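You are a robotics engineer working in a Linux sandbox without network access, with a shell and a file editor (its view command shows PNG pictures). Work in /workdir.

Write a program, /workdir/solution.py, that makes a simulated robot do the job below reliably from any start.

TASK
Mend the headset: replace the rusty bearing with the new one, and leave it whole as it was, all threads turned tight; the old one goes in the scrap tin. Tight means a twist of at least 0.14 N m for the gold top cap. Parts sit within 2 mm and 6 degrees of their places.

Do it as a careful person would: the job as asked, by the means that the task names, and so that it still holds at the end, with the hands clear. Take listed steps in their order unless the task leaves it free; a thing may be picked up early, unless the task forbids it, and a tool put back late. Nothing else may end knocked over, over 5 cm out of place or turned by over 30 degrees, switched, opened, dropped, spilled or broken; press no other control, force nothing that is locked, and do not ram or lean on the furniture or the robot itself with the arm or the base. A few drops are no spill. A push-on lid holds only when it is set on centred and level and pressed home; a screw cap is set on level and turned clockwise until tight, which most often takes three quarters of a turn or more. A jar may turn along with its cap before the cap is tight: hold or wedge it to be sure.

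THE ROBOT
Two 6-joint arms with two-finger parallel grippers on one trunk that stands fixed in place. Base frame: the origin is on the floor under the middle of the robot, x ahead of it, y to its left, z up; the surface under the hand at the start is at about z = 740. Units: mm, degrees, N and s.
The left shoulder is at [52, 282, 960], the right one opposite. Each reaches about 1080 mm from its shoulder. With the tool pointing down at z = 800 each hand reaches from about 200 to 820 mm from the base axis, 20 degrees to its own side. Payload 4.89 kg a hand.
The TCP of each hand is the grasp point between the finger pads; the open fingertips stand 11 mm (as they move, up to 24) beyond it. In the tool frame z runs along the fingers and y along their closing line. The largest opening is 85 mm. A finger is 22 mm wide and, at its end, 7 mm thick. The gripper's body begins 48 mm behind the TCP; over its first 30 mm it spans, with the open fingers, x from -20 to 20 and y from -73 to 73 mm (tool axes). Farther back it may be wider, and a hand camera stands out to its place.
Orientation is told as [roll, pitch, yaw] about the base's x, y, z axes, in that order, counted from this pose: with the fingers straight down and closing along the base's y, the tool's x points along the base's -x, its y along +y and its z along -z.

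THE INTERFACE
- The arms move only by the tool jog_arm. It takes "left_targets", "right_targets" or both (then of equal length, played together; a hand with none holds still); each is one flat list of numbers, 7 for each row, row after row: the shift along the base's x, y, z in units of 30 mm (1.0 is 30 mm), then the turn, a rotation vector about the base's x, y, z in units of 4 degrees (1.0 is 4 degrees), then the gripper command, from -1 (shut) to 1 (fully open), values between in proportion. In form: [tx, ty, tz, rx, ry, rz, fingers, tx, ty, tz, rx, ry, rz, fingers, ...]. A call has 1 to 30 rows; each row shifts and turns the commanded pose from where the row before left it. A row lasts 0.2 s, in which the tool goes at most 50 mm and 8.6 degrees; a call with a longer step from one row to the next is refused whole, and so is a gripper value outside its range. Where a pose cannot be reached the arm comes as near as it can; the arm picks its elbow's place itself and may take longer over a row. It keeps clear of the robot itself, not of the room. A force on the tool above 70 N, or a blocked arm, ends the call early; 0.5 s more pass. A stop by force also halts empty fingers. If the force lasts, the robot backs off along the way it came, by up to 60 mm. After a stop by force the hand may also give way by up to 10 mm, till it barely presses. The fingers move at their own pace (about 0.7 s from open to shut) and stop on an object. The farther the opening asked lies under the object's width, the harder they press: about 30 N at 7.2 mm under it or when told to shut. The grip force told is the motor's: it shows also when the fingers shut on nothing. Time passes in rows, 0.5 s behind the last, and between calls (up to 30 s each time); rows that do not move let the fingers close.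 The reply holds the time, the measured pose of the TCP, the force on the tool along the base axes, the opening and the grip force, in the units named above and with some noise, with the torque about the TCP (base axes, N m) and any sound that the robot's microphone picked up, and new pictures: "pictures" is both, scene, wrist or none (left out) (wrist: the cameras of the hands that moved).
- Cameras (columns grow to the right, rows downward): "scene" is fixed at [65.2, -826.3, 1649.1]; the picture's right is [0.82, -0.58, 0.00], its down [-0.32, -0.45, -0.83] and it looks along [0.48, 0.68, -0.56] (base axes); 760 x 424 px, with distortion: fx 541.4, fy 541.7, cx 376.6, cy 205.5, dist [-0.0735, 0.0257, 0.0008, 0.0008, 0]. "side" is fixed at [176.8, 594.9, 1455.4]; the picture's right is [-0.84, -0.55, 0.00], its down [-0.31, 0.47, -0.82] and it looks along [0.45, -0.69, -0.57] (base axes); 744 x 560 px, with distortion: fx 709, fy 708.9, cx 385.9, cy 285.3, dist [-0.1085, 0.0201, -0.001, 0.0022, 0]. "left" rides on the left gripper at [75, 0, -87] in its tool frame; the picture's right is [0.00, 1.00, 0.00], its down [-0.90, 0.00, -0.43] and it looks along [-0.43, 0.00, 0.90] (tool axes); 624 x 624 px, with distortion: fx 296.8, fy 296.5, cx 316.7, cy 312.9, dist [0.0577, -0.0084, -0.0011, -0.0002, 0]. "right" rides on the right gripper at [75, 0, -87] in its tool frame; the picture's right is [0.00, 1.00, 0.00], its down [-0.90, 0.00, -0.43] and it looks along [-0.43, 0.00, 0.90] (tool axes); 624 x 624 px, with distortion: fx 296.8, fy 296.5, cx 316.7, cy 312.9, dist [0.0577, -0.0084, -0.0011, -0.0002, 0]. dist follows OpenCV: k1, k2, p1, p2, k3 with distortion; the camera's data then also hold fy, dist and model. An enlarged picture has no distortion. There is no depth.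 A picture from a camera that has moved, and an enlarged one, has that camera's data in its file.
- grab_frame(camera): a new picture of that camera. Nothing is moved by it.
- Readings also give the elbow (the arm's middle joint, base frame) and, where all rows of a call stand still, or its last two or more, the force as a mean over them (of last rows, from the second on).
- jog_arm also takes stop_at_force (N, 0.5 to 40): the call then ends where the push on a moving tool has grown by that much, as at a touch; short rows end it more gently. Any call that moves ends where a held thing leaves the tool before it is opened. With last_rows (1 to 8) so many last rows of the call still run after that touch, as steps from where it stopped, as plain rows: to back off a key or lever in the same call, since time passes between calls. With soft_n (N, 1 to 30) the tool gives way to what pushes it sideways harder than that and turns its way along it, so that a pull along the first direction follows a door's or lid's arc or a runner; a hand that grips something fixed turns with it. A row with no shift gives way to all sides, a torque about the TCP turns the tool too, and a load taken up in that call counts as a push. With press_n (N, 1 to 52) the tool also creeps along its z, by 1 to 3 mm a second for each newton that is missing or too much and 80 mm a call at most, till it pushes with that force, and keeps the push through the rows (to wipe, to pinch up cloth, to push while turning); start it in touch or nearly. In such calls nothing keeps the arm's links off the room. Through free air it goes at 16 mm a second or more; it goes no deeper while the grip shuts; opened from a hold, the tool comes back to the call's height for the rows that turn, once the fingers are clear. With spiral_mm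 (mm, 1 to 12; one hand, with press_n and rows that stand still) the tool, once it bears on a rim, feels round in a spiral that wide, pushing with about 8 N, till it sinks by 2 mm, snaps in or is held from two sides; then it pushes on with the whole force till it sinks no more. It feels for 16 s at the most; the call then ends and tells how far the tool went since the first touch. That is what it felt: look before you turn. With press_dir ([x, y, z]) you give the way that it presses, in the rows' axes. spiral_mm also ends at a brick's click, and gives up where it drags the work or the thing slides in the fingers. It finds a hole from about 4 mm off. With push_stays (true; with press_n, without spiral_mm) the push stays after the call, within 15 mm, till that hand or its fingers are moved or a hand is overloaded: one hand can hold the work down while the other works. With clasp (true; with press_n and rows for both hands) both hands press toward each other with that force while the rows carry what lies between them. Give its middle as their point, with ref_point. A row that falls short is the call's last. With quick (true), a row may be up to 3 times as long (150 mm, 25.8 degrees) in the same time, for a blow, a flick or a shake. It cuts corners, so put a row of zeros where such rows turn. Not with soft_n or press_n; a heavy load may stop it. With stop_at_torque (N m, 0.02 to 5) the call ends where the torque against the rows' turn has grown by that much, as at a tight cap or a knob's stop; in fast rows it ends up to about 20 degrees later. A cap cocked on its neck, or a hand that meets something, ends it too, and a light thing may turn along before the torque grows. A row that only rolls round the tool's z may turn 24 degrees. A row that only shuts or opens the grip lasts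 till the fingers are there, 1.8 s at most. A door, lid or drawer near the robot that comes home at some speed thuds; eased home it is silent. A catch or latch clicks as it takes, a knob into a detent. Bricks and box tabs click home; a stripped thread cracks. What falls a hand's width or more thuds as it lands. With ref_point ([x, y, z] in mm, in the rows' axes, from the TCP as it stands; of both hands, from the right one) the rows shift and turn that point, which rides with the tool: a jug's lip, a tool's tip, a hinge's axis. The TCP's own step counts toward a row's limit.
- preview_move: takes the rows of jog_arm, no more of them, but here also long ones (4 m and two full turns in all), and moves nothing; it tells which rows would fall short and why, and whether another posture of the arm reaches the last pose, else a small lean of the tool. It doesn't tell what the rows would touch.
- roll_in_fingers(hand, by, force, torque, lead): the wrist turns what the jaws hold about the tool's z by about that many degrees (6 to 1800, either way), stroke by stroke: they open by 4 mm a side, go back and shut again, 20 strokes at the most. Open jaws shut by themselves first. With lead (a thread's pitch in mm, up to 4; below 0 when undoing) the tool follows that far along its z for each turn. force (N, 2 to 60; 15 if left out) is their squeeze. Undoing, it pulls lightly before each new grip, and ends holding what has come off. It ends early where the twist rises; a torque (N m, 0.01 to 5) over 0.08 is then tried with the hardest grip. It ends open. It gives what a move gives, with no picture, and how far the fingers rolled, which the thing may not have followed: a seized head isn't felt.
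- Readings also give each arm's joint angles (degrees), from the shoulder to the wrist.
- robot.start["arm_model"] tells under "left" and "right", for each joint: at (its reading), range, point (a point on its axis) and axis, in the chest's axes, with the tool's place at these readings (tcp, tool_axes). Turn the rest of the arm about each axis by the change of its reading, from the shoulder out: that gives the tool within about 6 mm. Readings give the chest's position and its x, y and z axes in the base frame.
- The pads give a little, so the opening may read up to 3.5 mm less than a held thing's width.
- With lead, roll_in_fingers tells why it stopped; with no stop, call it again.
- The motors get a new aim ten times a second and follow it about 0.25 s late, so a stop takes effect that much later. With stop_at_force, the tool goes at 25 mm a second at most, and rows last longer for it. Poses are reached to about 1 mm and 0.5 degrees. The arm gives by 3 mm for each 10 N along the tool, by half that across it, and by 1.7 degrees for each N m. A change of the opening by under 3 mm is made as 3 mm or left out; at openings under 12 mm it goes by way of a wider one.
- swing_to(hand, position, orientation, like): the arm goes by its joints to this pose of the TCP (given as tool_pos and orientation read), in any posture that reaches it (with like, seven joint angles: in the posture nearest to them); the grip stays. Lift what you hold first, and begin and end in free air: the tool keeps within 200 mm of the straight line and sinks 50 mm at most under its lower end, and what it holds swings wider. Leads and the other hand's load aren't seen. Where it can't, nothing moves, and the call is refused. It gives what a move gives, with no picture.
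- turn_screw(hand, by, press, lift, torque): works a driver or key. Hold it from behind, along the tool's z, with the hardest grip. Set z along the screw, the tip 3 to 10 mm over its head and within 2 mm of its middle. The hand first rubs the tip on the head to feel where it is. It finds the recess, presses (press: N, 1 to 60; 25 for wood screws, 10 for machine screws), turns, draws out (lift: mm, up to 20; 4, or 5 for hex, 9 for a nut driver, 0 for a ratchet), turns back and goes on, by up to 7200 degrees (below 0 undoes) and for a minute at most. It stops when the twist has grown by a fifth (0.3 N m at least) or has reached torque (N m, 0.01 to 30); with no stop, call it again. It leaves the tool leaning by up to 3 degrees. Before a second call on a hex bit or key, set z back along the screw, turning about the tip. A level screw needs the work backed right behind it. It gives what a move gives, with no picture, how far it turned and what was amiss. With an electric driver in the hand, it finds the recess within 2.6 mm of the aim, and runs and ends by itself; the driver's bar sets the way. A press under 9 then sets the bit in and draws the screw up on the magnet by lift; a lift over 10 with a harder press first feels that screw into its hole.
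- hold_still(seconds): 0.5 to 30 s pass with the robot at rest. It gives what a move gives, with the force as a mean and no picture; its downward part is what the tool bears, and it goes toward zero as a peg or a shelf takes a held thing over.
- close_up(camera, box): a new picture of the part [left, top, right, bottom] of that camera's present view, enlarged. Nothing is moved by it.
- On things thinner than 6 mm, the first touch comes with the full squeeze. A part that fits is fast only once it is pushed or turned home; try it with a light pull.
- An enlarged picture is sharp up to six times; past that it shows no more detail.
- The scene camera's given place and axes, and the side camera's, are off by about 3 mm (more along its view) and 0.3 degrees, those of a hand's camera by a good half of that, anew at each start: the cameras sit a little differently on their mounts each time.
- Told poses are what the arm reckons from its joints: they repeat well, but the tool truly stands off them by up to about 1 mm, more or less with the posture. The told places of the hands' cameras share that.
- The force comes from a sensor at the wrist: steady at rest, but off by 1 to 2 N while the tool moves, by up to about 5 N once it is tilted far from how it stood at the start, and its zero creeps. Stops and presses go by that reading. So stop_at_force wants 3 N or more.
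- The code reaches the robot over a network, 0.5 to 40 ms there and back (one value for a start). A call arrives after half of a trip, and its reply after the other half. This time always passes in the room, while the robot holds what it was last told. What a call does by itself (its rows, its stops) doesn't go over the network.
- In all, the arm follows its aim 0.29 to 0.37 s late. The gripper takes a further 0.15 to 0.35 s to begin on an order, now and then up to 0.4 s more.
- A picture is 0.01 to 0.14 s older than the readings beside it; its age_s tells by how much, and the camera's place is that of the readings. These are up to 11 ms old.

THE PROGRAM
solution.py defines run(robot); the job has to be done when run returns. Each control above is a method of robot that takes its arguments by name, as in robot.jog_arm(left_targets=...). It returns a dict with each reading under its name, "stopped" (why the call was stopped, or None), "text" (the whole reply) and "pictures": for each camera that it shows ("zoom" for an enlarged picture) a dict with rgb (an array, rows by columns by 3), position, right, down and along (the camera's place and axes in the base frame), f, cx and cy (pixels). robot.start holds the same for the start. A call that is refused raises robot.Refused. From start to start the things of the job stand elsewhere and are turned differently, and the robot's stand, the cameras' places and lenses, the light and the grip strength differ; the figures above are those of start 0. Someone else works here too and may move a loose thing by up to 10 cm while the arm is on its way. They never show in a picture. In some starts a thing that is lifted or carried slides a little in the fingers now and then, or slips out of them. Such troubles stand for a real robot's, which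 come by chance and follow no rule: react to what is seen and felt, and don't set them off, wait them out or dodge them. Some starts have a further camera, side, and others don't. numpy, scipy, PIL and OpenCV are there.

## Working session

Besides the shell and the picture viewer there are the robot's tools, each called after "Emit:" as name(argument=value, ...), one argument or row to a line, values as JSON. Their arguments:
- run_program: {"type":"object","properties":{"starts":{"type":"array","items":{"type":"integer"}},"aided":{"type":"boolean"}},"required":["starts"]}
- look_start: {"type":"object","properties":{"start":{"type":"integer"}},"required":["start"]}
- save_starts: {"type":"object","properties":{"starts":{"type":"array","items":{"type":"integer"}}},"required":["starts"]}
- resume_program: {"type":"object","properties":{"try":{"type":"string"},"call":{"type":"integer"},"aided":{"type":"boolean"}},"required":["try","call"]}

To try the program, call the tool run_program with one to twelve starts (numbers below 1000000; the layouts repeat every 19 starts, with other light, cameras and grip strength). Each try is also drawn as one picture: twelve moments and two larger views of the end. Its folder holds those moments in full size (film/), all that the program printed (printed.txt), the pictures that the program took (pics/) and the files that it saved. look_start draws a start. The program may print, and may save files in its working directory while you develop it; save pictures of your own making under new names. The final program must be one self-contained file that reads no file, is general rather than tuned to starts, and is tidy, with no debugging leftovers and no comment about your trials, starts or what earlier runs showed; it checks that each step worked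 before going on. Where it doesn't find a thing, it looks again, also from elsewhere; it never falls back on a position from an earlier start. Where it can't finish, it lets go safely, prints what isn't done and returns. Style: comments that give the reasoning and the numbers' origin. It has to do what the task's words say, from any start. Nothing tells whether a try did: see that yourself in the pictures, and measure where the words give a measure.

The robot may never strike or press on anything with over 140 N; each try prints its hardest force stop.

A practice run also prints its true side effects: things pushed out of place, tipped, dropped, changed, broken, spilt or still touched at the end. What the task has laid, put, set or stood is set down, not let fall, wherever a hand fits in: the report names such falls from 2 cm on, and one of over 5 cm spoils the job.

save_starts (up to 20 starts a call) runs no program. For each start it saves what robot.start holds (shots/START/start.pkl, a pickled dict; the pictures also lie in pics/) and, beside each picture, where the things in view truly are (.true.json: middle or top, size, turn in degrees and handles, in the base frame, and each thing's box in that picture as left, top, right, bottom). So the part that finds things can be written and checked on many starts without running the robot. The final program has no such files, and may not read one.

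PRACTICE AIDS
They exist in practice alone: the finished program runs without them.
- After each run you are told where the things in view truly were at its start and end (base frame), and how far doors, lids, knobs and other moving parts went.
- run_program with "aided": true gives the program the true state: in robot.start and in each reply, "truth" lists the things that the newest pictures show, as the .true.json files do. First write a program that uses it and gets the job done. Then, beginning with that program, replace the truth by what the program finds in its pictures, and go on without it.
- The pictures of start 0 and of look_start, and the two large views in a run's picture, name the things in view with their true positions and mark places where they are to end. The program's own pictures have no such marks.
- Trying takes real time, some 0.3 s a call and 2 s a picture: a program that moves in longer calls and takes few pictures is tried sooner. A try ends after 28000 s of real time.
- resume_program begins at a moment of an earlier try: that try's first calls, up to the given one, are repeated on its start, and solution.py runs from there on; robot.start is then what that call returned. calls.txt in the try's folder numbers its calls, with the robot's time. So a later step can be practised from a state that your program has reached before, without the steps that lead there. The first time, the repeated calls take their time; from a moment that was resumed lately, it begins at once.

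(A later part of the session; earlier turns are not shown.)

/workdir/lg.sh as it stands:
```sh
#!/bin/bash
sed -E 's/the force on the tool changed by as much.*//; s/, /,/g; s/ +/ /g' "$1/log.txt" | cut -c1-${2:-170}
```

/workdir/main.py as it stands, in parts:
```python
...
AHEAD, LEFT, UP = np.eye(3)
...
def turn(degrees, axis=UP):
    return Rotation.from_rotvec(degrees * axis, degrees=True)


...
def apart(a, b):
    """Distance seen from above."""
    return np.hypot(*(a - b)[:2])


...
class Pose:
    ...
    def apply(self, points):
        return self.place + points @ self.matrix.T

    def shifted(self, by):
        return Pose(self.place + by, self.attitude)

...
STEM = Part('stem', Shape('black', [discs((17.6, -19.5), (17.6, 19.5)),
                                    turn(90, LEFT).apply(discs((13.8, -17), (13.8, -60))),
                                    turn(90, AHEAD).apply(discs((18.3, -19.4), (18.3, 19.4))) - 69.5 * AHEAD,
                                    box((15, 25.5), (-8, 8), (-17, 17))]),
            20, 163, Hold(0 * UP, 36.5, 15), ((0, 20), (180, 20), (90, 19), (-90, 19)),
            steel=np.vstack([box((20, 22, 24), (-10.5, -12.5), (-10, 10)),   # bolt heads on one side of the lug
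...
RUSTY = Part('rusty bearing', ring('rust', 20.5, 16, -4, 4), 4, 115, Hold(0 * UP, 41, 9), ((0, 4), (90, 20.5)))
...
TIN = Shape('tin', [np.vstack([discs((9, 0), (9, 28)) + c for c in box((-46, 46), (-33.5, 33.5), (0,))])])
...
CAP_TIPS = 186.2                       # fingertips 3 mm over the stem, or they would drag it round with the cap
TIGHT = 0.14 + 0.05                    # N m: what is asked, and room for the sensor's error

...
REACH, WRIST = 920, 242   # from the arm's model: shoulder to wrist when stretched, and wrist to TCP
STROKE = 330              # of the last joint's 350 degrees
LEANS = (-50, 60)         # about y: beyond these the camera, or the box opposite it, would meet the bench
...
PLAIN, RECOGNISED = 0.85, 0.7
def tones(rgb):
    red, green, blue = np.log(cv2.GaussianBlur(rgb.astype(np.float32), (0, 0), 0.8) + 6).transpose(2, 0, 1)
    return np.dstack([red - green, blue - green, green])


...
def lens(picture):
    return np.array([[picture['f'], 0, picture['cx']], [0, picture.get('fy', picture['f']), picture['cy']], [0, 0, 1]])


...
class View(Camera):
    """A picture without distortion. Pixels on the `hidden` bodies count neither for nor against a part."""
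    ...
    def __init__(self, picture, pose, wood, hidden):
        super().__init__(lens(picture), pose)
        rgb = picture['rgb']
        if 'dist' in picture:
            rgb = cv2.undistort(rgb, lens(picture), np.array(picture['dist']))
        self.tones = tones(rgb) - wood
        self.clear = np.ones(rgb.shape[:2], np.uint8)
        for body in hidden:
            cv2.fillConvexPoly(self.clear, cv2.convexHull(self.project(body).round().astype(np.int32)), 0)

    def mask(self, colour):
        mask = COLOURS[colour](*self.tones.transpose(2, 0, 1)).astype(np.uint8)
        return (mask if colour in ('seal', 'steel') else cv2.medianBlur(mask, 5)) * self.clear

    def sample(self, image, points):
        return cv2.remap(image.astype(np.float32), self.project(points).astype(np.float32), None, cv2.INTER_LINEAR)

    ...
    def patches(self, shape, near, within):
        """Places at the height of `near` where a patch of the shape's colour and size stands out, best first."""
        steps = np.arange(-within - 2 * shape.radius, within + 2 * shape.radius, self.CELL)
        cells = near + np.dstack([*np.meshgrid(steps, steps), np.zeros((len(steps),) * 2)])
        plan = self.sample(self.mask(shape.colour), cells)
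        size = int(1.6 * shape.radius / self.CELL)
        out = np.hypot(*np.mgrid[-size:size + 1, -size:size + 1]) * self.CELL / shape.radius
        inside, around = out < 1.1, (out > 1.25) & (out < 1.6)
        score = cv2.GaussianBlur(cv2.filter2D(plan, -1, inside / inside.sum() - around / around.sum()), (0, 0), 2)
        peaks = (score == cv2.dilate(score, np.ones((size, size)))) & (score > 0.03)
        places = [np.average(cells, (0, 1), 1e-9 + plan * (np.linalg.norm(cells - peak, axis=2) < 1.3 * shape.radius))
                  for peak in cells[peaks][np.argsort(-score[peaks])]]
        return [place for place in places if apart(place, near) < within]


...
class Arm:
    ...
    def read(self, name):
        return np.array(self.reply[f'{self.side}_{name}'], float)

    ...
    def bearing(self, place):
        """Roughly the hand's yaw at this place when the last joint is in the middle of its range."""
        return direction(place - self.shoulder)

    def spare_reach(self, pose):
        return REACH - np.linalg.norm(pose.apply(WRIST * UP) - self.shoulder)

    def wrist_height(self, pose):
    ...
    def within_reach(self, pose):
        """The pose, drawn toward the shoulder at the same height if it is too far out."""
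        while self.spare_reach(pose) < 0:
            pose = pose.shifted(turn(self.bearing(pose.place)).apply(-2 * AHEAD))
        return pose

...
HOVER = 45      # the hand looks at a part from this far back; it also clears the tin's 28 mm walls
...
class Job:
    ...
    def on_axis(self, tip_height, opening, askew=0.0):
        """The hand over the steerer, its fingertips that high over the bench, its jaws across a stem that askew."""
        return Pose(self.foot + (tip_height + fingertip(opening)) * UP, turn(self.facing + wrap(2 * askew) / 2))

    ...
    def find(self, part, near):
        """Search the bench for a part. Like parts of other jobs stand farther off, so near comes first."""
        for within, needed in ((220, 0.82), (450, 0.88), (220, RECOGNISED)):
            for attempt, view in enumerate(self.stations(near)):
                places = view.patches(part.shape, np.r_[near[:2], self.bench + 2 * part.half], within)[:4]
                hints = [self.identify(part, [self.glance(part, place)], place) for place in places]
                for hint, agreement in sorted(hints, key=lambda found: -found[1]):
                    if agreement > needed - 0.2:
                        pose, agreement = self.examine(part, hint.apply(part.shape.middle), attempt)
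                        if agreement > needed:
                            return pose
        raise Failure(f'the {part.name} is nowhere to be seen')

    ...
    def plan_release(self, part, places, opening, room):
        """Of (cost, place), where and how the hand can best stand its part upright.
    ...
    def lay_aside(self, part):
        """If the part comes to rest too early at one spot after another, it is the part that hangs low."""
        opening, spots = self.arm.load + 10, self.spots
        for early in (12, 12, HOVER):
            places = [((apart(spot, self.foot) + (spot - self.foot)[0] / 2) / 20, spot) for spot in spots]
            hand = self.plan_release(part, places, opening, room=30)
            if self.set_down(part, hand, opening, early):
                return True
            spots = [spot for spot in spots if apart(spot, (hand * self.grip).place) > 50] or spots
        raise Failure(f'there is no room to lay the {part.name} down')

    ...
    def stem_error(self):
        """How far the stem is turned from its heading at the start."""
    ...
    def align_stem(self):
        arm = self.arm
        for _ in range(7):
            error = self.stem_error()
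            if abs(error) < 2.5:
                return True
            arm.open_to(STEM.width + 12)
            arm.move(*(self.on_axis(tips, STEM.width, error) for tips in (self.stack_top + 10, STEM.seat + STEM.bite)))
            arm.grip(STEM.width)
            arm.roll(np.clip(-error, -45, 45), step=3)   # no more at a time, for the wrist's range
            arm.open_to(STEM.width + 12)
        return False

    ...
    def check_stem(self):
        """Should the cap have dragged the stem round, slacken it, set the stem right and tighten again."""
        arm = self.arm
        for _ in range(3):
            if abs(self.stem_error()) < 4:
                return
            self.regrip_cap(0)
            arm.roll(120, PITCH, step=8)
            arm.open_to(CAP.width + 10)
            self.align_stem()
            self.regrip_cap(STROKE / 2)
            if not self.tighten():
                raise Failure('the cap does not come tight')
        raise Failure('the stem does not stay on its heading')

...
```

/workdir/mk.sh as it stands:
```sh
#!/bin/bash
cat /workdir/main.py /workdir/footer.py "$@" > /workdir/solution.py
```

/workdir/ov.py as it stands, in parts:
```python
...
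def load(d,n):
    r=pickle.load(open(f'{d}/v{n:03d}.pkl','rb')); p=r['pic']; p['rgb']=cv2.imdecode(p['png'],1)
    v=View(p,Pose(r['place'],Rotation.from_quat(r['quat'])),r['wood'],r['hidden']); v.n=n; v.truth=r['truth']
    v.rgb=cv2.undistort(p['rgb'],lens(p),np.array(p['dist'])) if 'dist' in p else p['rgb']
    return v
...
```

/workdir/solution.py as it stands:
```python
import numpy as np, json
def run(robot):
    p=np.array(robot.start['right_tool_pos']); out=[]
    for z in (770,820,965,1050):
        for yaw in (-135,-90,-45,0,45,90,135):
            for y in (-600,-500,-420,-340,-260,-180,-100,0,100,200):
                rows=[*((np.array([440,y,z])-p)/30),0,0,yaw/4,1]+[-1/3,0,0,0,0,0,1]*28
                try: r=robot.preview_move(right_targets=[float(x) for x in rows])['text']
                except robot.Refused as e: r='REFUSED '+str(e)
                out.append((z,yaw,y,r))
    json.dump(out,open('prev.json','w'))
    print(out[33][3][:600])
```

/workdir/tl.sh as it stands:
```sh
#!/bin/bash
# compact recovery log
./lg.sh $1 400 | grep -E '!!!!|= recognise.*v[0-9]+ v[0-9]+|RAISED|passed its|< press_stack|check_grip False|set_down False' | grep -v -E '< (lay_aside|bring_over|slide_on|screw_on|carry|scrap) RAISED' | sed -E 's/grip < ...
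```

```bash
cd /workdir && cat > ed11.py <<'E'
s=open('main.py').read()
def rep(a,b,n=1):
    global s
    assert s.count(a)==n,(s.count(a),a)
    s=s.replace(a,b)
rep('''STROKE = 330 ''','''FOLDED = (50, 180), (285, 215)   # from preview_move: at these heights the wrist comes no nearer to the shoulder
STROKE = 330 ''')
rep('''        return REACH - np.linalg.norm(pose.apply(WRIST * UP) - self.shoulder)
''','''        wrist = pose.apply(WRIST * UP) - self.shoulder
        return min(REACH - np.linalg.norm(wrist), np.hypot(*wrist[:2]) - np.interp(wrist[2], *FOLDED))
''')
rep('''        """The pose, drawn toward the shoulder at the same height if it is too far out."""
        while self.spare_reach(pose) < 0:
            pose = pose.shifted(turn(self.bearing(pose.place)).apply(-2 * AHEAD))
''','''        """The pose, drawn in or pushed out at the same height if it is too far from the shoulder or too near."""
        way = turn(self.bearing(pose.place)).apply(np.copysign(2, REACH / 2 - apart(pose.place, self.shoulder)) * AHEAD)
        while self.spare_reach(pose) < 0:
            pose = pose.shifted(way)
''')
rep('''        plan = self.sample(self.mask(shape.colour), cells)
''','''        plan = self.sample(self.mask(shape.colour), cells)
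        _, labels, extents, _ = cv2.connectedComponentsWithStats((plan > 0.5).astype(np.uint8))
        plan *= extents[labels, 2:4].max(-1) * self.CELL < 300   # longer than any part: the floor beyond the bench
''')
rep('''        """Search the bench for a part. Like parts of other jobs stand farther off, so near comes first."""
        for within, needed in ((220, 0.82), (450, 0.88), (220, RECOGNISED)):
''','''        """Search the bench for a part. Other jobs' rings, which are much like these, stand farther off."""
        for within, needed in ((220, 0.82), (450, 0.82 if part is STEM else 0.88), (220, RECOGNISED)):
''')
rep('''        """If the part comes to rest too early at one spot after another, it is the part that hangs low."""
        opening, spots = self.arm.load + 10, self.spots
        for early in (12, 12, HOVER):
            places = [((apart(spot, self.foot) + (spot - self.foot)[0] / 2) / 20, spot) for spot in spots]
            hand = self.plan_release(part, places, opening, room=30)
''','''        """Near the headset and in front of it is best, but above all the hand must reach there without leaning.

        If the part comes to rest too early at one spot after another, it is the part that hangs low.
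        """
        def cost(spot):
            spare = min(self.arm.spare_reach(Pose(spot + height * UP)) for height in (20, 45 + HOVER))
            return (apart(spot, self.foot) + (spot - self.foot)[0] / 2) / 20 + 100 * (spare < 10)

        opening, spots = self.arm.load + 10, self.spots
        for early in (12, 12, HOVER):
            hand = self.plan_release(part, [(cost(spot), spot) for spot in spots], opening, room=30)
''')
open('main.py','w').write(s)
E
python3 ed11.py && awk 'length>120' main.py; cat > t21.py <<'E'
from ov import *
import main_v7
np.set_printoptions(suppress=True,precision=0)
for d,n,sh,near,w in [('runs/030_start126',76,STEM.shape,(555,75,780),450),('runs/030_start126',59,STEM.shape,(555,75,780),450),('runs/030_start126',71,STEM.shape,(555,75,780),450),('runs/030_start128',23,RUSTY.shape,(617,-60,748),220),('runs/030_start128',28,RUSTY.shape,(788,32,748),220),('runs/029_start118',66,TIN,(927,-88,754),330)]:
    v=load(d,n); print(n,[p[:2] for p in v.patches(sh,np.array(near,float),w)[:4]]); print('  old',[p[:2] for p in main_v7.View.patches(v,sh,np.array(near,float),w)[:4]])
E
python3 t21.py
```

```text
76 [array([328., 161.])]
  old [array([201., 194.]), array([ 202., -146.]), array([201., 131.]), array([200., -47.])]
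59 [array([874.,  42.]), array([874.,  42.]), array([874.,  42.]), array([874.,  42.])]
  old [array([336., 158.]), array([ 606., -324.]), array([ 361., -203.]), array([357., 333.])]
71 [array([ 646., -147.])]
  old [array([336., 159.]), array([ 748., -254.]), array([ 633., -189.]), array([362., -65.])]
23 [array([782.,  36.]), array([587., -69.])]
  old [array([781.,  36.]), array([587., -71.])]
28 [array([787.,  33.]), array([872., 130.]), array([629., -38.]), array([653., -39.])]
  old [array([787.,  33.]), array([872., 130.]), array([627., -37.]), array([650., -39.])]
66 [array([ 965., -295.]), array([912., -86.])]
  old [array([ 965., -295.]), array([913., -86.])]
```

```bash
cd /workdir && cat > ed12.py <<'E'
s=open('main.py').read()
def rep(a,b,n=1):
    global s
    assert s.count(a)==n,(s.count(a),a)
    s=s.replace(a,b)
rep("(plan > 0.5).astype(np.uint8))","(plan > 0).astype(np.uint8))")
rep('''        rgb = picture['rgb']
        if 'dist' in picture:
            rgb = cv2.undistort(rgb, lens(picture), np.array(picture['dist']))
        self.tones = tones(rgb) - wood
        self.clear = np.ones(rgb.shape[:2], np.uint8)
''','''        rgb, self.clear = picture['rgb'], np.ones(picture['rgb'].shape[:2], np.uint8)
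        if 'dist' in picture:   # straightening leaves a black border
            rgb, inside = (cv2.undistort(image, lens(picture), np.array(picture['dist'])) for image in (rgb, self.clear))
            self.clear = cv2.erode(inside, np.ones((5, 5)))
        self.tones = tones(rgb) - wood
''')
open('main.py','w').write(s)
E
python3 ed12.py && awk 'length>120' main.py; python3 t21.py
```

```text
            rgb, inside = (cv2.undistort(image, lens(picture), np.array(picture['dist'])) for image in (rgb, self.clear))
76 [array([328., 161.])]
  old [array([208., 191.]), array([207., 131.]), array([ 209., -126.]), array([208., -47.])]
59 [array([344., 157.]), array([737., 455.]), array([ 633., -181.]), array([873.,  42.])]
  old [array([344., 157.]), array([737., 455.]), array([ 633., -181.]), array([873.,  42.])]
71 [array([344., 165.]), array([ 641., -153.])]
  old [array([344., 165.]), array([ 641., -153.])]
23 [array([781.,  36.]), array([587., -71.])]
  old [array([781.,  36.]), array([587., -71.])]
28 [array([787.,  33.]), array([872., 130.]), array([627., -37.]), array([650., -39.])]
  old [array([787.,  33.]), array([872., 130.]), array([627., -37.]), array([650., -39.])]
66 [array([ 965., -295.]), array([913., -86.])]
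  old [array([ 965., -295.]), array([913., -86.])]
```

```bash
cd /workdir && cat > ed13.py <<'E'
s=open('main.py').read()
def rep(a,b,n=1):
    global s
    assert s.count(a)==n,(s.count(a),a)
    s=s.replace(a,b)
rep('''        if 'dist' in picture:   # straightening leaves a black border
            rgb, inside = (cv2.undistort(image, lens(picture), np.array(picture['dist'])) for image in (rgb, self.clear))
            self.clear = cv2.erode(inside, np.ones((5, 5)))
''','''        if 'dist' in picture:
            straighten = partial(cv2.undistort, cameraMatrix=lens(picture), distCoeffs=np.array(picture['dist']))
            rgb, self.clear = straighten(rgb), cv2.erode(straighten(self.clear), np.ones((5, 5)))   # less its border
''')
open('main.py','w').write(s)
E
python3 ed13.py && awk 'length>120' main.py; python3 t21.py | head -3; ./mk.sh stress2.py
```

```text
76 [array([328., 161.])]
  old [array([208., 191.]), array([207., 131.]), array([ 209., -126.]), array([208., -47.])]
59 [array([344., 157.]), array([737., 455.]), array([ 633., -181.]), array([873.,  42.])]
```

Emit:
run_program(
  starts=[126,129,130,132,133,134,135,136],
  aided=true,
)

```text
start 126: the program ran to its end; ended at 745 s after 473 calls; force stops 0; side effects: none; picture: runs/032_start126/film.png
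truly, at the start (base frame, mm): green head tube middle [555.0, 75.0, 815.0], turned -90.0 degrees; new bearing middle [538.0, -37.0, 762.0], turned -90.0 degrees; black bearing cover middle [555.0, 75.0, 862.0], turned -90.0 degrees; red steerer sleeve middle [555.0, 75.0, 875.0], turned -90.0 degrees; short black stem middle [523.0, 75.0, 903.0], turned -90.0 degrees; gold top cap middle [555.0, 75.0, 924.0], turned -90.0 degrees; scrap tin top [632.0, -91.0, 744.0], turned -93.0 degrees; black cog spacer middle [525.0, 360.0, 761.0], turned -90.0 degrees; black cog spacer middle [595.0, 360.0, 761.0], turned -90.0 degrees; black cog spacer middle [525.0, 430.0, 761.0], turned -90.0 degrees; black cog spacer middle [665.0, 360.0, 761.0], turned -90.0 degrees; gold base shim middle [595.0, 430.0, 761.0], turned -90.0 degrees
truly, at the end (base frame, mm): green head tube middle [555.0, 75.0, 815.0], turned -90.0 degrees; new bearing middle [555.0, 75.0, 855.0], turned -90.0 degrees; black bearing cover middle [555.0, 75.0, 862.0], turned -90.0 degrees; red steerer sleeve middle [555.0, 75.0, 875.0], turned -90.0 degrees; short black stem middle [523.0, 75.0, 903.0], turned -91.0 degrees; gold top cap middle [555.0, 75.0, 924.0], turned 79.0 degrees; rusty bearing middle [629.0, -92.0, 748.0], turned -90.0 degrees; scrap tin top [632.0, -91.0, 744.0], turned -93.0 degrees; scrap tin middle [632.0, -91.0, 754.0], turned -93.0 degrees; black cog spacer middle [525.0, 360.0, 761.0], turned -90.0 degrees
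The headset is mended and the rusty bearing is in the tin.
t 745.0 calls 473 views 80 cpu 49

start 129: the program ran to its end; ended at 1152 s after 670 calls; force stops 0; side effects: none; picture: runs/032_start129/film.png
truly, at the start (base frame, mm): green head tube middle [555.0, -225.0, 815.0], turned -90.0 degrees; new bearing middle [538.0, -337.0, 762.0], turned -90.0 degrees; black bearing cover middle [555.0, -225.0, 862.0], turned -90.0 degrees; red steerer sleeve middle [555.0, -225.0, 875.0], turned -90.0 degrees; short black stem middle [523.0, -225.0, 903.0], turned -90.0 degrees; gold top cap middle [555.0, -225.0, 924.0], turned -90.0 degrees; scrap tin top [426.0, -217.0, 744.0], turned -129.0 degrees; black cog spacer middle [525.0, 60.0, 761.0], turned -90.0 degrees; black cog spacer middle [595.0, 60.0, 761.0], turned -90.0 degrees; black cog spacer middle [525.0, 130.0, 761.0], turned -90.0 degrees; gold base shim middle [595.0, 130.0, 761.0], turned -90.0 degrees; black cog spacer middle [665.0, 60.0, 761.0], turned -90.0 degrees; black cog spacer middle [525.0, 200.0, 761.0], turned -90.0 degrees; scrap tin middle [426.0, -217.0, 754.0], turned -129.0 degrees
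truly, at the end (base frame, mm): green head tube middle [555.0, -225.0, 815.0], turned -90.0 degrees; new bearing middle [555.0, -225.0, 855.0], turned -90.0 degrees; black bearing cover middle [555.0, -225.0, 862.0], turned -91.0 degrees; red steerer sleeve middle [555.0, -225.0, 875.0], turned -93.0 degrees; short black stem middle [523.0, -224.0, 903.0], turned -92.0 degrees; gold top cap middle [555.0, -225.0, 924.0], turned 132.0 degrees; rusty bearing middle [428.0, -214.0, 748.0], turned -90.0 degrees; scrap tin top [427.0, -218.0, 744.0], turned -128.0 degrees; scrap tin middle [427.0, -218.0, 754.0], turned -128.0 degrees; black cog spacer middle [525.0, 60.0, 761.0], turned -90.0 degrees
The headset is mended and the rusty bearing is in the tin.
t 1151.5 calls 670 views 125 cpu 105

start 130: the program ran to its end; ended at 852 s after 531 calls; force stops 0; side effects: none; picture: runs/032_start130/film.png
truly, at the start (base frame, mm): green head tube middle [805.0, 25.0, 815.0], turned -90.0 degrees; new bearing middle [788.0, -87.0, 762.0], turned -90.0 degrees; black bearing cover middle [805.0, 25.0, 862.0], turned -90.0 degrees; red steerer sleeve middle [805.0, 25.0, 875.0], turned -90.0 degrees; short black stem middle [773.0, 25.0, 903.0], turned -90.0 degrees; gold top cap middle [805.0, 25.0, 924.0], turned -90.0 degrees; scrap tin top [665.0, 13.0, 744.0], turned 120.0 degrees
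truly, at the end (base frame, mm): green head tube middle [805.0, 25.0, 815.0], turned -89.0 degrees; new bearing middle [805.0, 25.0, 855.0], turned -89.0 degrees; black bearing cover middle [805.0, 25.0, 862.0], turned -22.0 degrees; red steerer sleeve middle [805.0, 25.0, 876.0], turned -91.0 degrees; short black stem middle [773.0, 25.0, 903.0], turned -91.0 degrees; gold top cap middle [805.0, 25.0, 924.0], turned -16.0 degrees; rusty bearing middle [656.0, 13.0, 748.0], turned -92.0 degrees; scrap tin top [653.0, 12.0, 744.0], turned 115.0 degrees; scrap tin middle [653.0, 12.0, 754.0], turned 115.0 degrees; black cog spacer middle [775.0, 310.0, 761.0], turned -90.0 degrees
The headset is mended and the rusty bearing is in the tin.
t 851.7 calls 531 views 79 cpu 41

start 132: the program ran to its end; ended at 811 s after 518 calls; force stops 0; side effects: none; picture: runs/032_start132/film.png
truly, at the start (base frame, mm): green head tube middle [555.0, 75.0, 815.0], turned -90.0 degrees; new bearing middle [538.0, -37.0, 762.0], turned -90.0 degrees; black bearing cover middle [555.0, 75.0, 862.0], turned -90.0 degrees; red steerer sleeve middle [555.0, 75.0, 875.0], turned -90.0 degrees; short black stem middle [523.0, 75.0, 903.0], turned -90.0 degrees; gold top cap middle [555.0, 75.0, 924.0], turned -90.0 degrees; scrap tin top [396.0, 20.0, 744.0], turned -78.0 degrees; black cog spacer middle [525.0, 360.0, 761.0], turned -90.0 degrees; black cog spacer middle [595.0, 360.0, 761.0], turned -90.0 degrees; black cog spacer middle [525.0, 430.0, 761.0], turned -90.0 degrees; gold base shim middle [595.0, 430.0, 761.0], turned -90.0 degrees; scrap tin middle [396.0, 20.0, 754.0], turned -78.0 degrees; black cog spacer middle [665.0, 360.0,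 761.0], turned -90.0 degrees
truly, at the end (base frame, mm): green head tube middle [555.0, 75.0, 815.0], turned -90.0 degrees; new bearing middle [555.0, 75.0, 855.0], turned -87.0 degrees; black bearing cover middle [555.0, 75.0, 862.0], turned -89.0 degrees; red steerer sleeve middle [555.0, 75.0, 876.0], turned -90.0 degrees; short black stem middle [523.0, 76.0, 903.0], turned -92.0 degrees; gold top cap middle [555.0, 75.0, 924.0], turned 98.0 degrees; rusty bearing middle [395.0, 20.0, 748.0], turned -105.0 degrees; scrap tin top [396.0, 20.0, 744.0], turned -78.0 degrees; scrap tin middle [396.0, 20.0, 754.0], turned -78.0 degrees; black cog spacer middle [525.0, 360.0, 761.0], turned -90.0 degrees
The headset is mended and the rusty bearing is in the tin.
t 811.3 calls 518 views 90 cpu 42

start 133: the program ran to its end; ended at 699 s after 428 calls; force stops 0; side effects: none; picture: runs/032_start133/film.png
truly, at the start (base frame, mm): green head tube middle [605.0, 25.0, 815.0], turned -90.0 degrees; new bearing middle [588.0, -87.0, 762.0], turned -90.0 degrees; black bearing cover middle [605.0, 25.0, 862.0], turned -90.0 degrees; red steerer sleeve middle [605.0, 25.0, 875.0], turned -90.0 degrees; short black stem middle [573.0, 25.0, 903.0], turned -90.0 degrees; gold top cap middle [605.0, 25.0, 924.0], turned -90.0 degrees; scrap tin top [678.0, -127.0, 744.0], turned -80.0 degrees; black cog spacer middle [575.0, 310.0, 761.0], turned -90.0 degrees
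truly, at the end (base frame, mm): green head tube middle [605.0, 25.0, 815.0], turned -90.0 degrees; new bearing middle [605.0, 25.0, 855.0], turned -89.0 degrees; black bearing cover middle [605.0, 25.0, 862.0], turned -110.0 degrees; red steerer sleeve middle [605.0, 25.0, 875.0], turned -90.0 degrees; short black stem middle [573.0, 25.0, 903.0], turned -91.0 degrees; gold top cap middle [605.0, 25.0, 924.0], turned 130.0 degrees; rusty bearing middle [681.0, -129.0, 748.0], turned -90.0 degrees; scrap tin top [678.0, -127.0, 744.0], turned -80.0 degrees; scrap tin middle [678.0, -127.0, 754.0], turned -80.0 degrees; black cog spacer middle [575.0, 310.0, 761.0], turned -90.0 degrees
The headset is mended and the rusty bearing is in the tin.
t 698.5 calls 428 views 58 cpu 22

start 134: the program ran to its end; ended at 1117 s after 690 calls; force stops 0; side effects: none; picture: runs/032_start134/film.png
truly, at the start (base frame, mm): green head tube middle [905.0, -175.0, 815.0], turned -90.0 degrees; new bearing middle [888.0, -287.0, 762.0], turned -90.0 degrees; black bearing cover middle [905.0, -175.0, 862.0], turned -90.0 degrees; red steerer sleeve middle [905.0, -175.0, 875.0], turned -90.0 degrees; short black stem middle [873.0, -175.0, 903.0], turned -90.0 degrees; gold top cap middle [905.0, -175.0, 924.0], turned -90.0 degrees; scrap tin top [895.0, -381.0, 744.0], turned 19.0 degrees
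truly, at the end (base frame, mm): green head tube middle [905.0, -175.0, 815.0], turned -90.0 degrees; new bearing middle [905.0, -175.0, 855.0], turned -90.0 degrees; black bearing cover middle [905.0, -175.0, 862.0], turned -90.0 degrees; red steerer sleeve middle [905.0, -175.0, 875.0], turned -87.0 degrees; short black stem middle [873.0, -174.0, 903.0], turned -92.0 degrees; gold top cap middle [905.0, -175.0, 924.0], turned -28.0 degrees; rusty bearing middle [895.0, -381.0, 748.0], turned 103.0 degrees; scrap tin top [895.0, -381.0, 744.0], turned 19.0 degrees; scrap tin middle [895.0, -381.0, 754.0], turned 19.0 degrees; black cog spacer middle [875.0, 110.0, 761.0], turned -90.0 degrees
The headset is mended and the rusty bearing is in the tin.
t 1117.0 calls 690 views 125 cpu 85

start 135: the program ran to its end; ended at 723 s after 479 calls; force stops 0; side effects: none; picture: runs/032_start135/film.png
truly, at the start (base frame, mm): green head tube middle [655.0, -25.0, 815.0], turned -90.0 degrees; new bearing middle [638.0, -137.0, 762.0], turned -90.0 degrees; black bearing cover middle [655.0, -25.0, 862.0], turned -90.0 degrees; red steerer sleeve middle [655.0, -25.0, 875.0], turned -90.0 degrees; short black stem middle [623.0, -25.0, 903.0], turned -90.0 degrees; gold top cap middle [655.0, -25.0, 924.0], turned -90.0 degrees; scrap tin top [728.0, -212.0, 744.0], turned -92.0 degrees; black cog spacer middle [625.0, 260.0, 761.0], turned -90.0 degrees; black cog spacer middle [625.0, 330.0, 761.0], turned -90.0 degrees; black cog spacer middle [695.0, 260.0, 761.0], turned -90.0 degrees; gold base shim middle [695.0, 330.0, 761.0], turned -90.0 degrees; black cog spacer middle [625.0, 400.0, 761.0], turned -90.0 degrees; black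 cog spacer middle [765.0, 260.0, 761.0], turned -90.0 degrees; black cog spacer middle [695.0, 400.0, 761.0], turned -90.0 degrees; black cog spacer middle [765.0, 330.0, 761.0], turned -90.0 degrees; black cog spacer middle [765.0, 400.0, 761.0], turned -90.0 degrees
truly, at the end (base frame, mm): green head tube middle [655.0, -25.0, 815.0], turned -90.0 degrees; new bearing middle [655.0, -25.0, 855.0], turned -90.0 degrees; black bearing cover middle [655.0, -25.0, 862.0], turned -89.0 degrees; red steerer sleeve middle [655.0, -25.0, 876.0], turned -78.0 degrees; short black stem middle [623.0, -25.0, 903.0], turned -91.0 degrees; gold top cap middle [655.0, -25.0, 924.0], turned 115.0 degrees; rusty bearing middle [728.0, -211.0, 748.0], turned -90.0 degrees; scrap tin top [728.0, -212.0, 744.0], turned -92.0 degrees; scrap tin middle [728.0, -212.0, 754.0], turned -92.0 degrees; black cog spacer middle [625.0, 260.0, 761.0], turned -90.0 degrees
The headset is mended and the rusty bearing is in the tin.
t 722.5 calls 479 views 59 cpu 18

start 136: the program ran to its end; ended at 960 s after 596 calls; force stops 0; side effects: none; picture: runs/032_start136/film.png
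truly, at the start (base frame, mm): green head tube middle [605.0, 225.0, 815.0], turned -90.0 degrees; new bearing middle [588.0, 113.0, 762.0], turned -90.0 degrees; black bearing cover middle [605.0, 225.0, 862.0], turned -90.0 degrees; red steerer sleeve middle [605.0, 225.0, 875.0], turned -90.0 degrees; short black stem middle [573.0, 225.0, 903.0], turned -90.0 degrees; gold top cap middle [605.0, 225.0, 924.0], turned -90.0 degrees; scrap tin top [682.0, 41.0, 744.0], turned -80.0 degrees; black cog spacer middle [575.0, 510.0, 761.0], turned -90.0 degrees; black cog spacer middle [575.0, 580.0, 761.0], turned -90.0 degrees; black cog spacer middle [645.0, 510.0, 761.0], turned -90.0 degrees; gold base shim middle [645.0, 580.0, 761.0], turned -90.0 degrees; black cog spacer middle [575.0, 650.0, 761.0], turned -90.0 degrees; scrap tin middle [682.0, 41.0, 754.0], turned -80.0 degrees; black cog spacer middle [715.0, 510.0, 761.0], turned -90.0 degrees; black cog spacer middle [645.0, 650.0, 761.0], turned -90.0 degrees
truly, at the end (base frame, mm): green head tube middle [605.0, 225.0, 815.0], turned -90.0 degrees; new bearing middle [605.0, 225.0, 855.0], turned -90.0 degrees; black bearing cover middle [605.0, 225.0, 862.0], turned 0.0 degrees; red steerer sleeve middle [605.0, 225.0, 876.0], turned 121.0 degrees; short black stem middle [573.0, 225.0, 903.0], turned -91.0 degrees; gold top cap middle [605.0, 225.0, 924.0], turned 118.0 degrees; rusty bearing middle [679.0, 41.0, 748.0], turned -90.0 degrees; scrap tin top [682.0, 41.0, 744.0], turned -80.0 degrees; scrap tin middle [682.0, 41.0, 754.0], turned -80.0 degrees; black cog spacer middle [575.0, 510.0, 761.0], turned -90.0 degrees
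The headset is mended and the rusty bearing is in the tin.
t 959.8 calls 596 views 96 cpu 48
```

```bash
cd /workdir; grep -E '< see_tin' runs/032_start130/log.txt | cut -c1-150; for d in runs/032_* runs/026_*; do echo -n "${d:5} h=$(grep '< survey' $d/log.txt | grep -o 'heading [-0-9.]*' | cut -c9-): "; grep '< stem_error' $d/log.txt | sed -E 's/.*stem_error ([-0-9.]+) .*yaw([-0-9.]+) .*/\1(\2)/' | tr '\n' ' '; echo; done
```

```text
  13.2 c13     < see_tin True v9 a0.99 <[662.5  12.6 740. ] yaw119.6 tilt0.0> [([665.0, 13.0, 744.0], 120.0), ([665.0, 13.0, 754.0], 120.0)]
 306.6 c200    < see_tin True v30 a0.96 <[664.7  13.7 740.1] yaw119.6 tilt0.0> [([665.0, 13.0, 744.0], 120.0), ([665.0, 13.0, 754.0], 120.0)]
 316.4 c207    < see_tin True v31 a0.99 <[664.9  13.7 740.1] yaw119.8 tilt0.0> [([665.0, 13.0, 744.0], 120.0), ([665.0, 13.0, 754.0], 120.0)]
032_start126 h=-0.0: 0.71(1.0) 0.89(1.0) -0.70(-1.0) 
032_start129 h=-0.1: 0.17(1.0) -0.50(0.0) -0.03(0.0) -1.57(-2.0) 
032_start130 h=0.1: 0.67(1.0) 0.44(0.0) -0.89(-1.0) 
032_start132 h=-0.0: 0.94(1.0) -0.00(0.0) -1.47(-2.0) 
032_start133 h=-0.0: 0.70(1.0) -0.96(0.0) -0.19(0.0) -1.29(-1.0) 
032_start134 h=-0.0: 0.66(1.0) -0.02(0.0) -10.14(-10.0) -8.47(-8.0) -0.48(0.0) -2.05(-2.0) 
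032_start135 h=0.1: 0.73(1.0) 0.20(0.0) 0.96(1.0) -0.63(-1.0) 
032_start136 h=-0.1: 0.84(1.0) 1.27(1.0) -0.54(-1.0) 
026_start100 h=0.4: 0.09(0.0) -0.91(-1.0) 
026_start101 h=0.3: 0.70(1.0) -0.92(-1.0) 
026_start102 h=-0.0: 0.44(0.0) -1.40(-2.0) 
026_start103 h=0.2: 0.64(0.0) -0.98(-1.0) 
026_start104 h=-0.1: 0.19(0.0) -1.30(-2.0) 
026_start105 h=-0.1: 0.92(1.0) 0.48(0.0) 
```

```bash
cd /workdir && python3 - <<'E'
import pickle,glob
last=None
for f in sorted(glob.glob('runs/032_start130/v*.pkl')):
    t=[x.get('top') for x in pickle.load(open(f,'rb'))['truth'] if 'scrap' in x['name'] and x.get('top')]
    if t and t[0]!=last: print(f,t[0]); last=t[0]
E
./tl.sh runs/032_start130 320 900 | cut -c1-120
```

```text
runs/032_start130/v003.pkl [665.0, 13.0, 744.0]
runs/032_start130/v056.pkl [655.0, 10.0, 744.0]
runs/032_start130/v061.pkl [653.0, 12.0, 744.0]
 325.1 R new (<[788. -86.5 761.1] yaw0.1 tilt0.0> 0.94) v34 v35 TRUE [788. -87. 762.] yaw0.0 tilt0
 345.1 DROPPED near [ 0.1 0.2 202.1]
 359.5 press_stack 119.58 
 391.8 press_stack 119.60 
 412.6 DROPPED near [ 0.7 0.1 207. ]
 428.9 press_stack 128.84 
 458.1 press_stack 128.81 
 475.8 DROPPED near [-95. 164.8 106.1]
 488.3 R slv (<[709.4 190. 747.6] yaw19.0 tilt0.0> 0.95) v49 v50 TRUE [710. 189. 747.] yaw-3.0 tilt0
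 520.8 press_stack 143.44 
 541.5 DROPPED near [ 0.7 0.1 213.9]
 560.1 press_stack 143.37 
 570.6 R stem (<[742.9 -35.8 763.1] yaw24.2 tilt180.0> 0.94) v58 v59 TRUE mid [713. -50. 761.] yaw204.0 tilt178
 591.1 set_down RAISED Slipped()
 610.3 press_stack 143.54 
 620.7 R stem (<[752.8 -42.3 762.2] yaw77.2 tilt90.0> 0.94) v63 v64 TRUE mid [745. -73. 763.] yaw250.0 tilt101
 636.8 check_grip False v65 a0.77 g[ 34.8 0.1 -19. ] yaw0.2 tilt70.0> TRUE mid [745. -73. 807.] yaw249.0 tilt101
 663.1 R stem (<[582.2 -48.6 760.1] yaw-2.7 tilt0.0> 0.97) v69 v70 TRUE mid [551. -48. 760.] yaw-3.0 tilt0
 696.5 press_stack 183.81 
 720.0 DROPPED near [ -0.5 -0.2 219.2]
 732.3 press_stack 196.44 
```

```bash
cd /workdir && for d in runs/032_*; do echo "${d:5} $(grep -B8 '< tighten' $d/log.txt | grep -o 'Tz [-0-9.]*' | cut -c4- | tr '\n' ' ')"; done; grep -h -o 'heard: [a-z, ]*' runs/032_*/log.txt | sort | uniq -c; grep -h -m3 -A4 '> unscrew' runs/032_start133/log.txt | head -3 | cut -c1-150;  awk '/> unscrew/{f=1} /< unscrew/{f=0} f' runs/032_start133/log.txt | head -12 | cut -c1-150
```

```text
032_start126 -0.02 -0.02 -0.01 -0.02 0.16 0.18 0.23 0.22 
032_start129 -0.14 -0.02 -0.02 -0.02 -0.02 0.14 0.18 0.22 
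032_start130 -0.12 0.04 0.02 0.01 0.02 0.18 0.21 0.27 
032_start132 -0.13 0.0 0.0 0.01 -0.02 0.17 0.21 0.25 
032_start133 -0.02 -0.02 -0.02 -0.02 0.12 0.17 0.2 0.25 
032_start134 -0.14 0.0 0.01 0.01 0.02 0.2 0.23 0.26 0.02 0.03 0.03 0.03 0.17 0.22 0.27 0.26 
032_start135 -0.18 -0.02 -0.03 -0.03 -0.04 0.15 0.2 0.22 
032_start136 -0.13 -0.02 0.0 -0.01 -0.01 0.17 0.19 0.21 
     13 heard: thud
      1 heard: thud, thud
  42.2 c31     > unscrew
  43.2 c32        . r 1  [602.5, 24.4, 975.6] [-0.2, -0.1, -136.7] F [0.4, 0.5, -0.7] Tz -0.02 w 45.6 j6 164.9 
  44.1 c33        . r 1  [602.5, 24.5, 975.6] [-0.2, -0.1, -136.7] F [0.5, 0.5, -0.8] Tz -0.01 w 45.6 j6 164.9 
  42.2 c31     > unscrew
  43.2 c32        . r 1  [602.5, 24.4, 975.6] [-0.2, -0.1, -136.7] F [0.4, 0.5, -0.7] Tz -0.02 w 45.6 j6 164.9 
  44.1 c33        . r 1  [602.5, 24.5, 975.6] [-0.2, -0.1, -136.7] F [0.5, 0.5, -0.8] Tz -0.01 w 45.6 j6 164.9 
  45.5 c34        . r 3  [604.8, 24.4, 950.3] [-0.2, -0.1, -136.7] F [0.6, 0.6, 0.0] Tz 0.01 w 45.6 j6 164.8 
  47.0 c35        . r 1  [604.7, 24.5, 950.3] [-0.3, -0.1, -136.7] F [-0.2, 1.3, 0.4] Tz 0.01 w 34.3 j6 164.8 
  48.5 c36        . r 4  [604.7, 24.5, 950.4] [-0.2, 0.0, -106.9] F [0.3, 0.1, 0.3] Tz -0.03 w 34.3 j6 135.1 
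  51.8 c37        . r 13  [604.6, 24.7, 951.3] [-0.3, -0.1, -167.0] F [-3.0, 1.2, 0.5] Tz -0.01 w 34.3 j6 -164.9 
  51.8 c37      > cap_is_caught
  52.7 c38         . r 1  [604.6, 24.7, 951.3] [-0.4, 0.0, -166.7] F [-1.7, 2.4, -8.2] Tz -0.02 w 34.3 j6 -165.2 
  53.6 c39         . r 1  [604.5, 24.8, 951.3] [-0.2, 0.0, -166.7] F [-2.7, 1.4, -0.5] Tz -0.01 w 34.3 j6 -165.1 
  53.6 c39      < cap_is_caught True 
  54.9 c40        . r 1  [605.8, 24.3, 951.3] [-0.2, 0.1, -166.7] F [1.0, -0.1, -0.9] Tz 0.0 w 43.9 j6 -165.2 
```

```bash
cd /workdir && cat > ed14.py <<'E'
s=open('main.py').read()
def rep(a,b,n=1):
    global s
    assert s.count(a)==n,(s.count(a),a)
    s=s.replace(a,b)
rep("            if abs(error) < 2.5:\n","            if abs(error) < ALIGNED / 2:   # the rest is left for the cap's drag\n")
rep("            if abs(self.stem_error()) < 4:\n","            if abs(self.stem_error()) < ALIGNED:\n")
rep('''TIGHT = 0.14 + 0.05 ''','''ALIGNED = 3                            # degrees off its heading move the stem's middle by less than 2 mm
TIGHT = 0.14 + 0.05 ''')
rep('''        """The hand over the steerer, its fingertips that high over the bench, its jaws across a stem that askew."""
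''','''        """The hand over the steerer, its fingertips that high over the bench, for a stem `askew` of its heading."""
''')
open('main.py','w').write(s)
E
python3 ed14.py && awk 'length>120' main.py; python3 -m pyflakes main.py 2>&1 | head; cp main.py solution.py; cp main.py main_v8.py; grep -n -i -E 'trial|start [0-9]|earlier run|debug|print\(' solution.py
```

```text
python3.13: No module named pyflakes
1293:            print(f'Could not {name}: {str(trouble) or "a part slipped"}.')
1298:    print(f'Not done: {"; ".join(undone)}.' if undone else 'The headset is mended and the rusty bearing is in the tin.')
```

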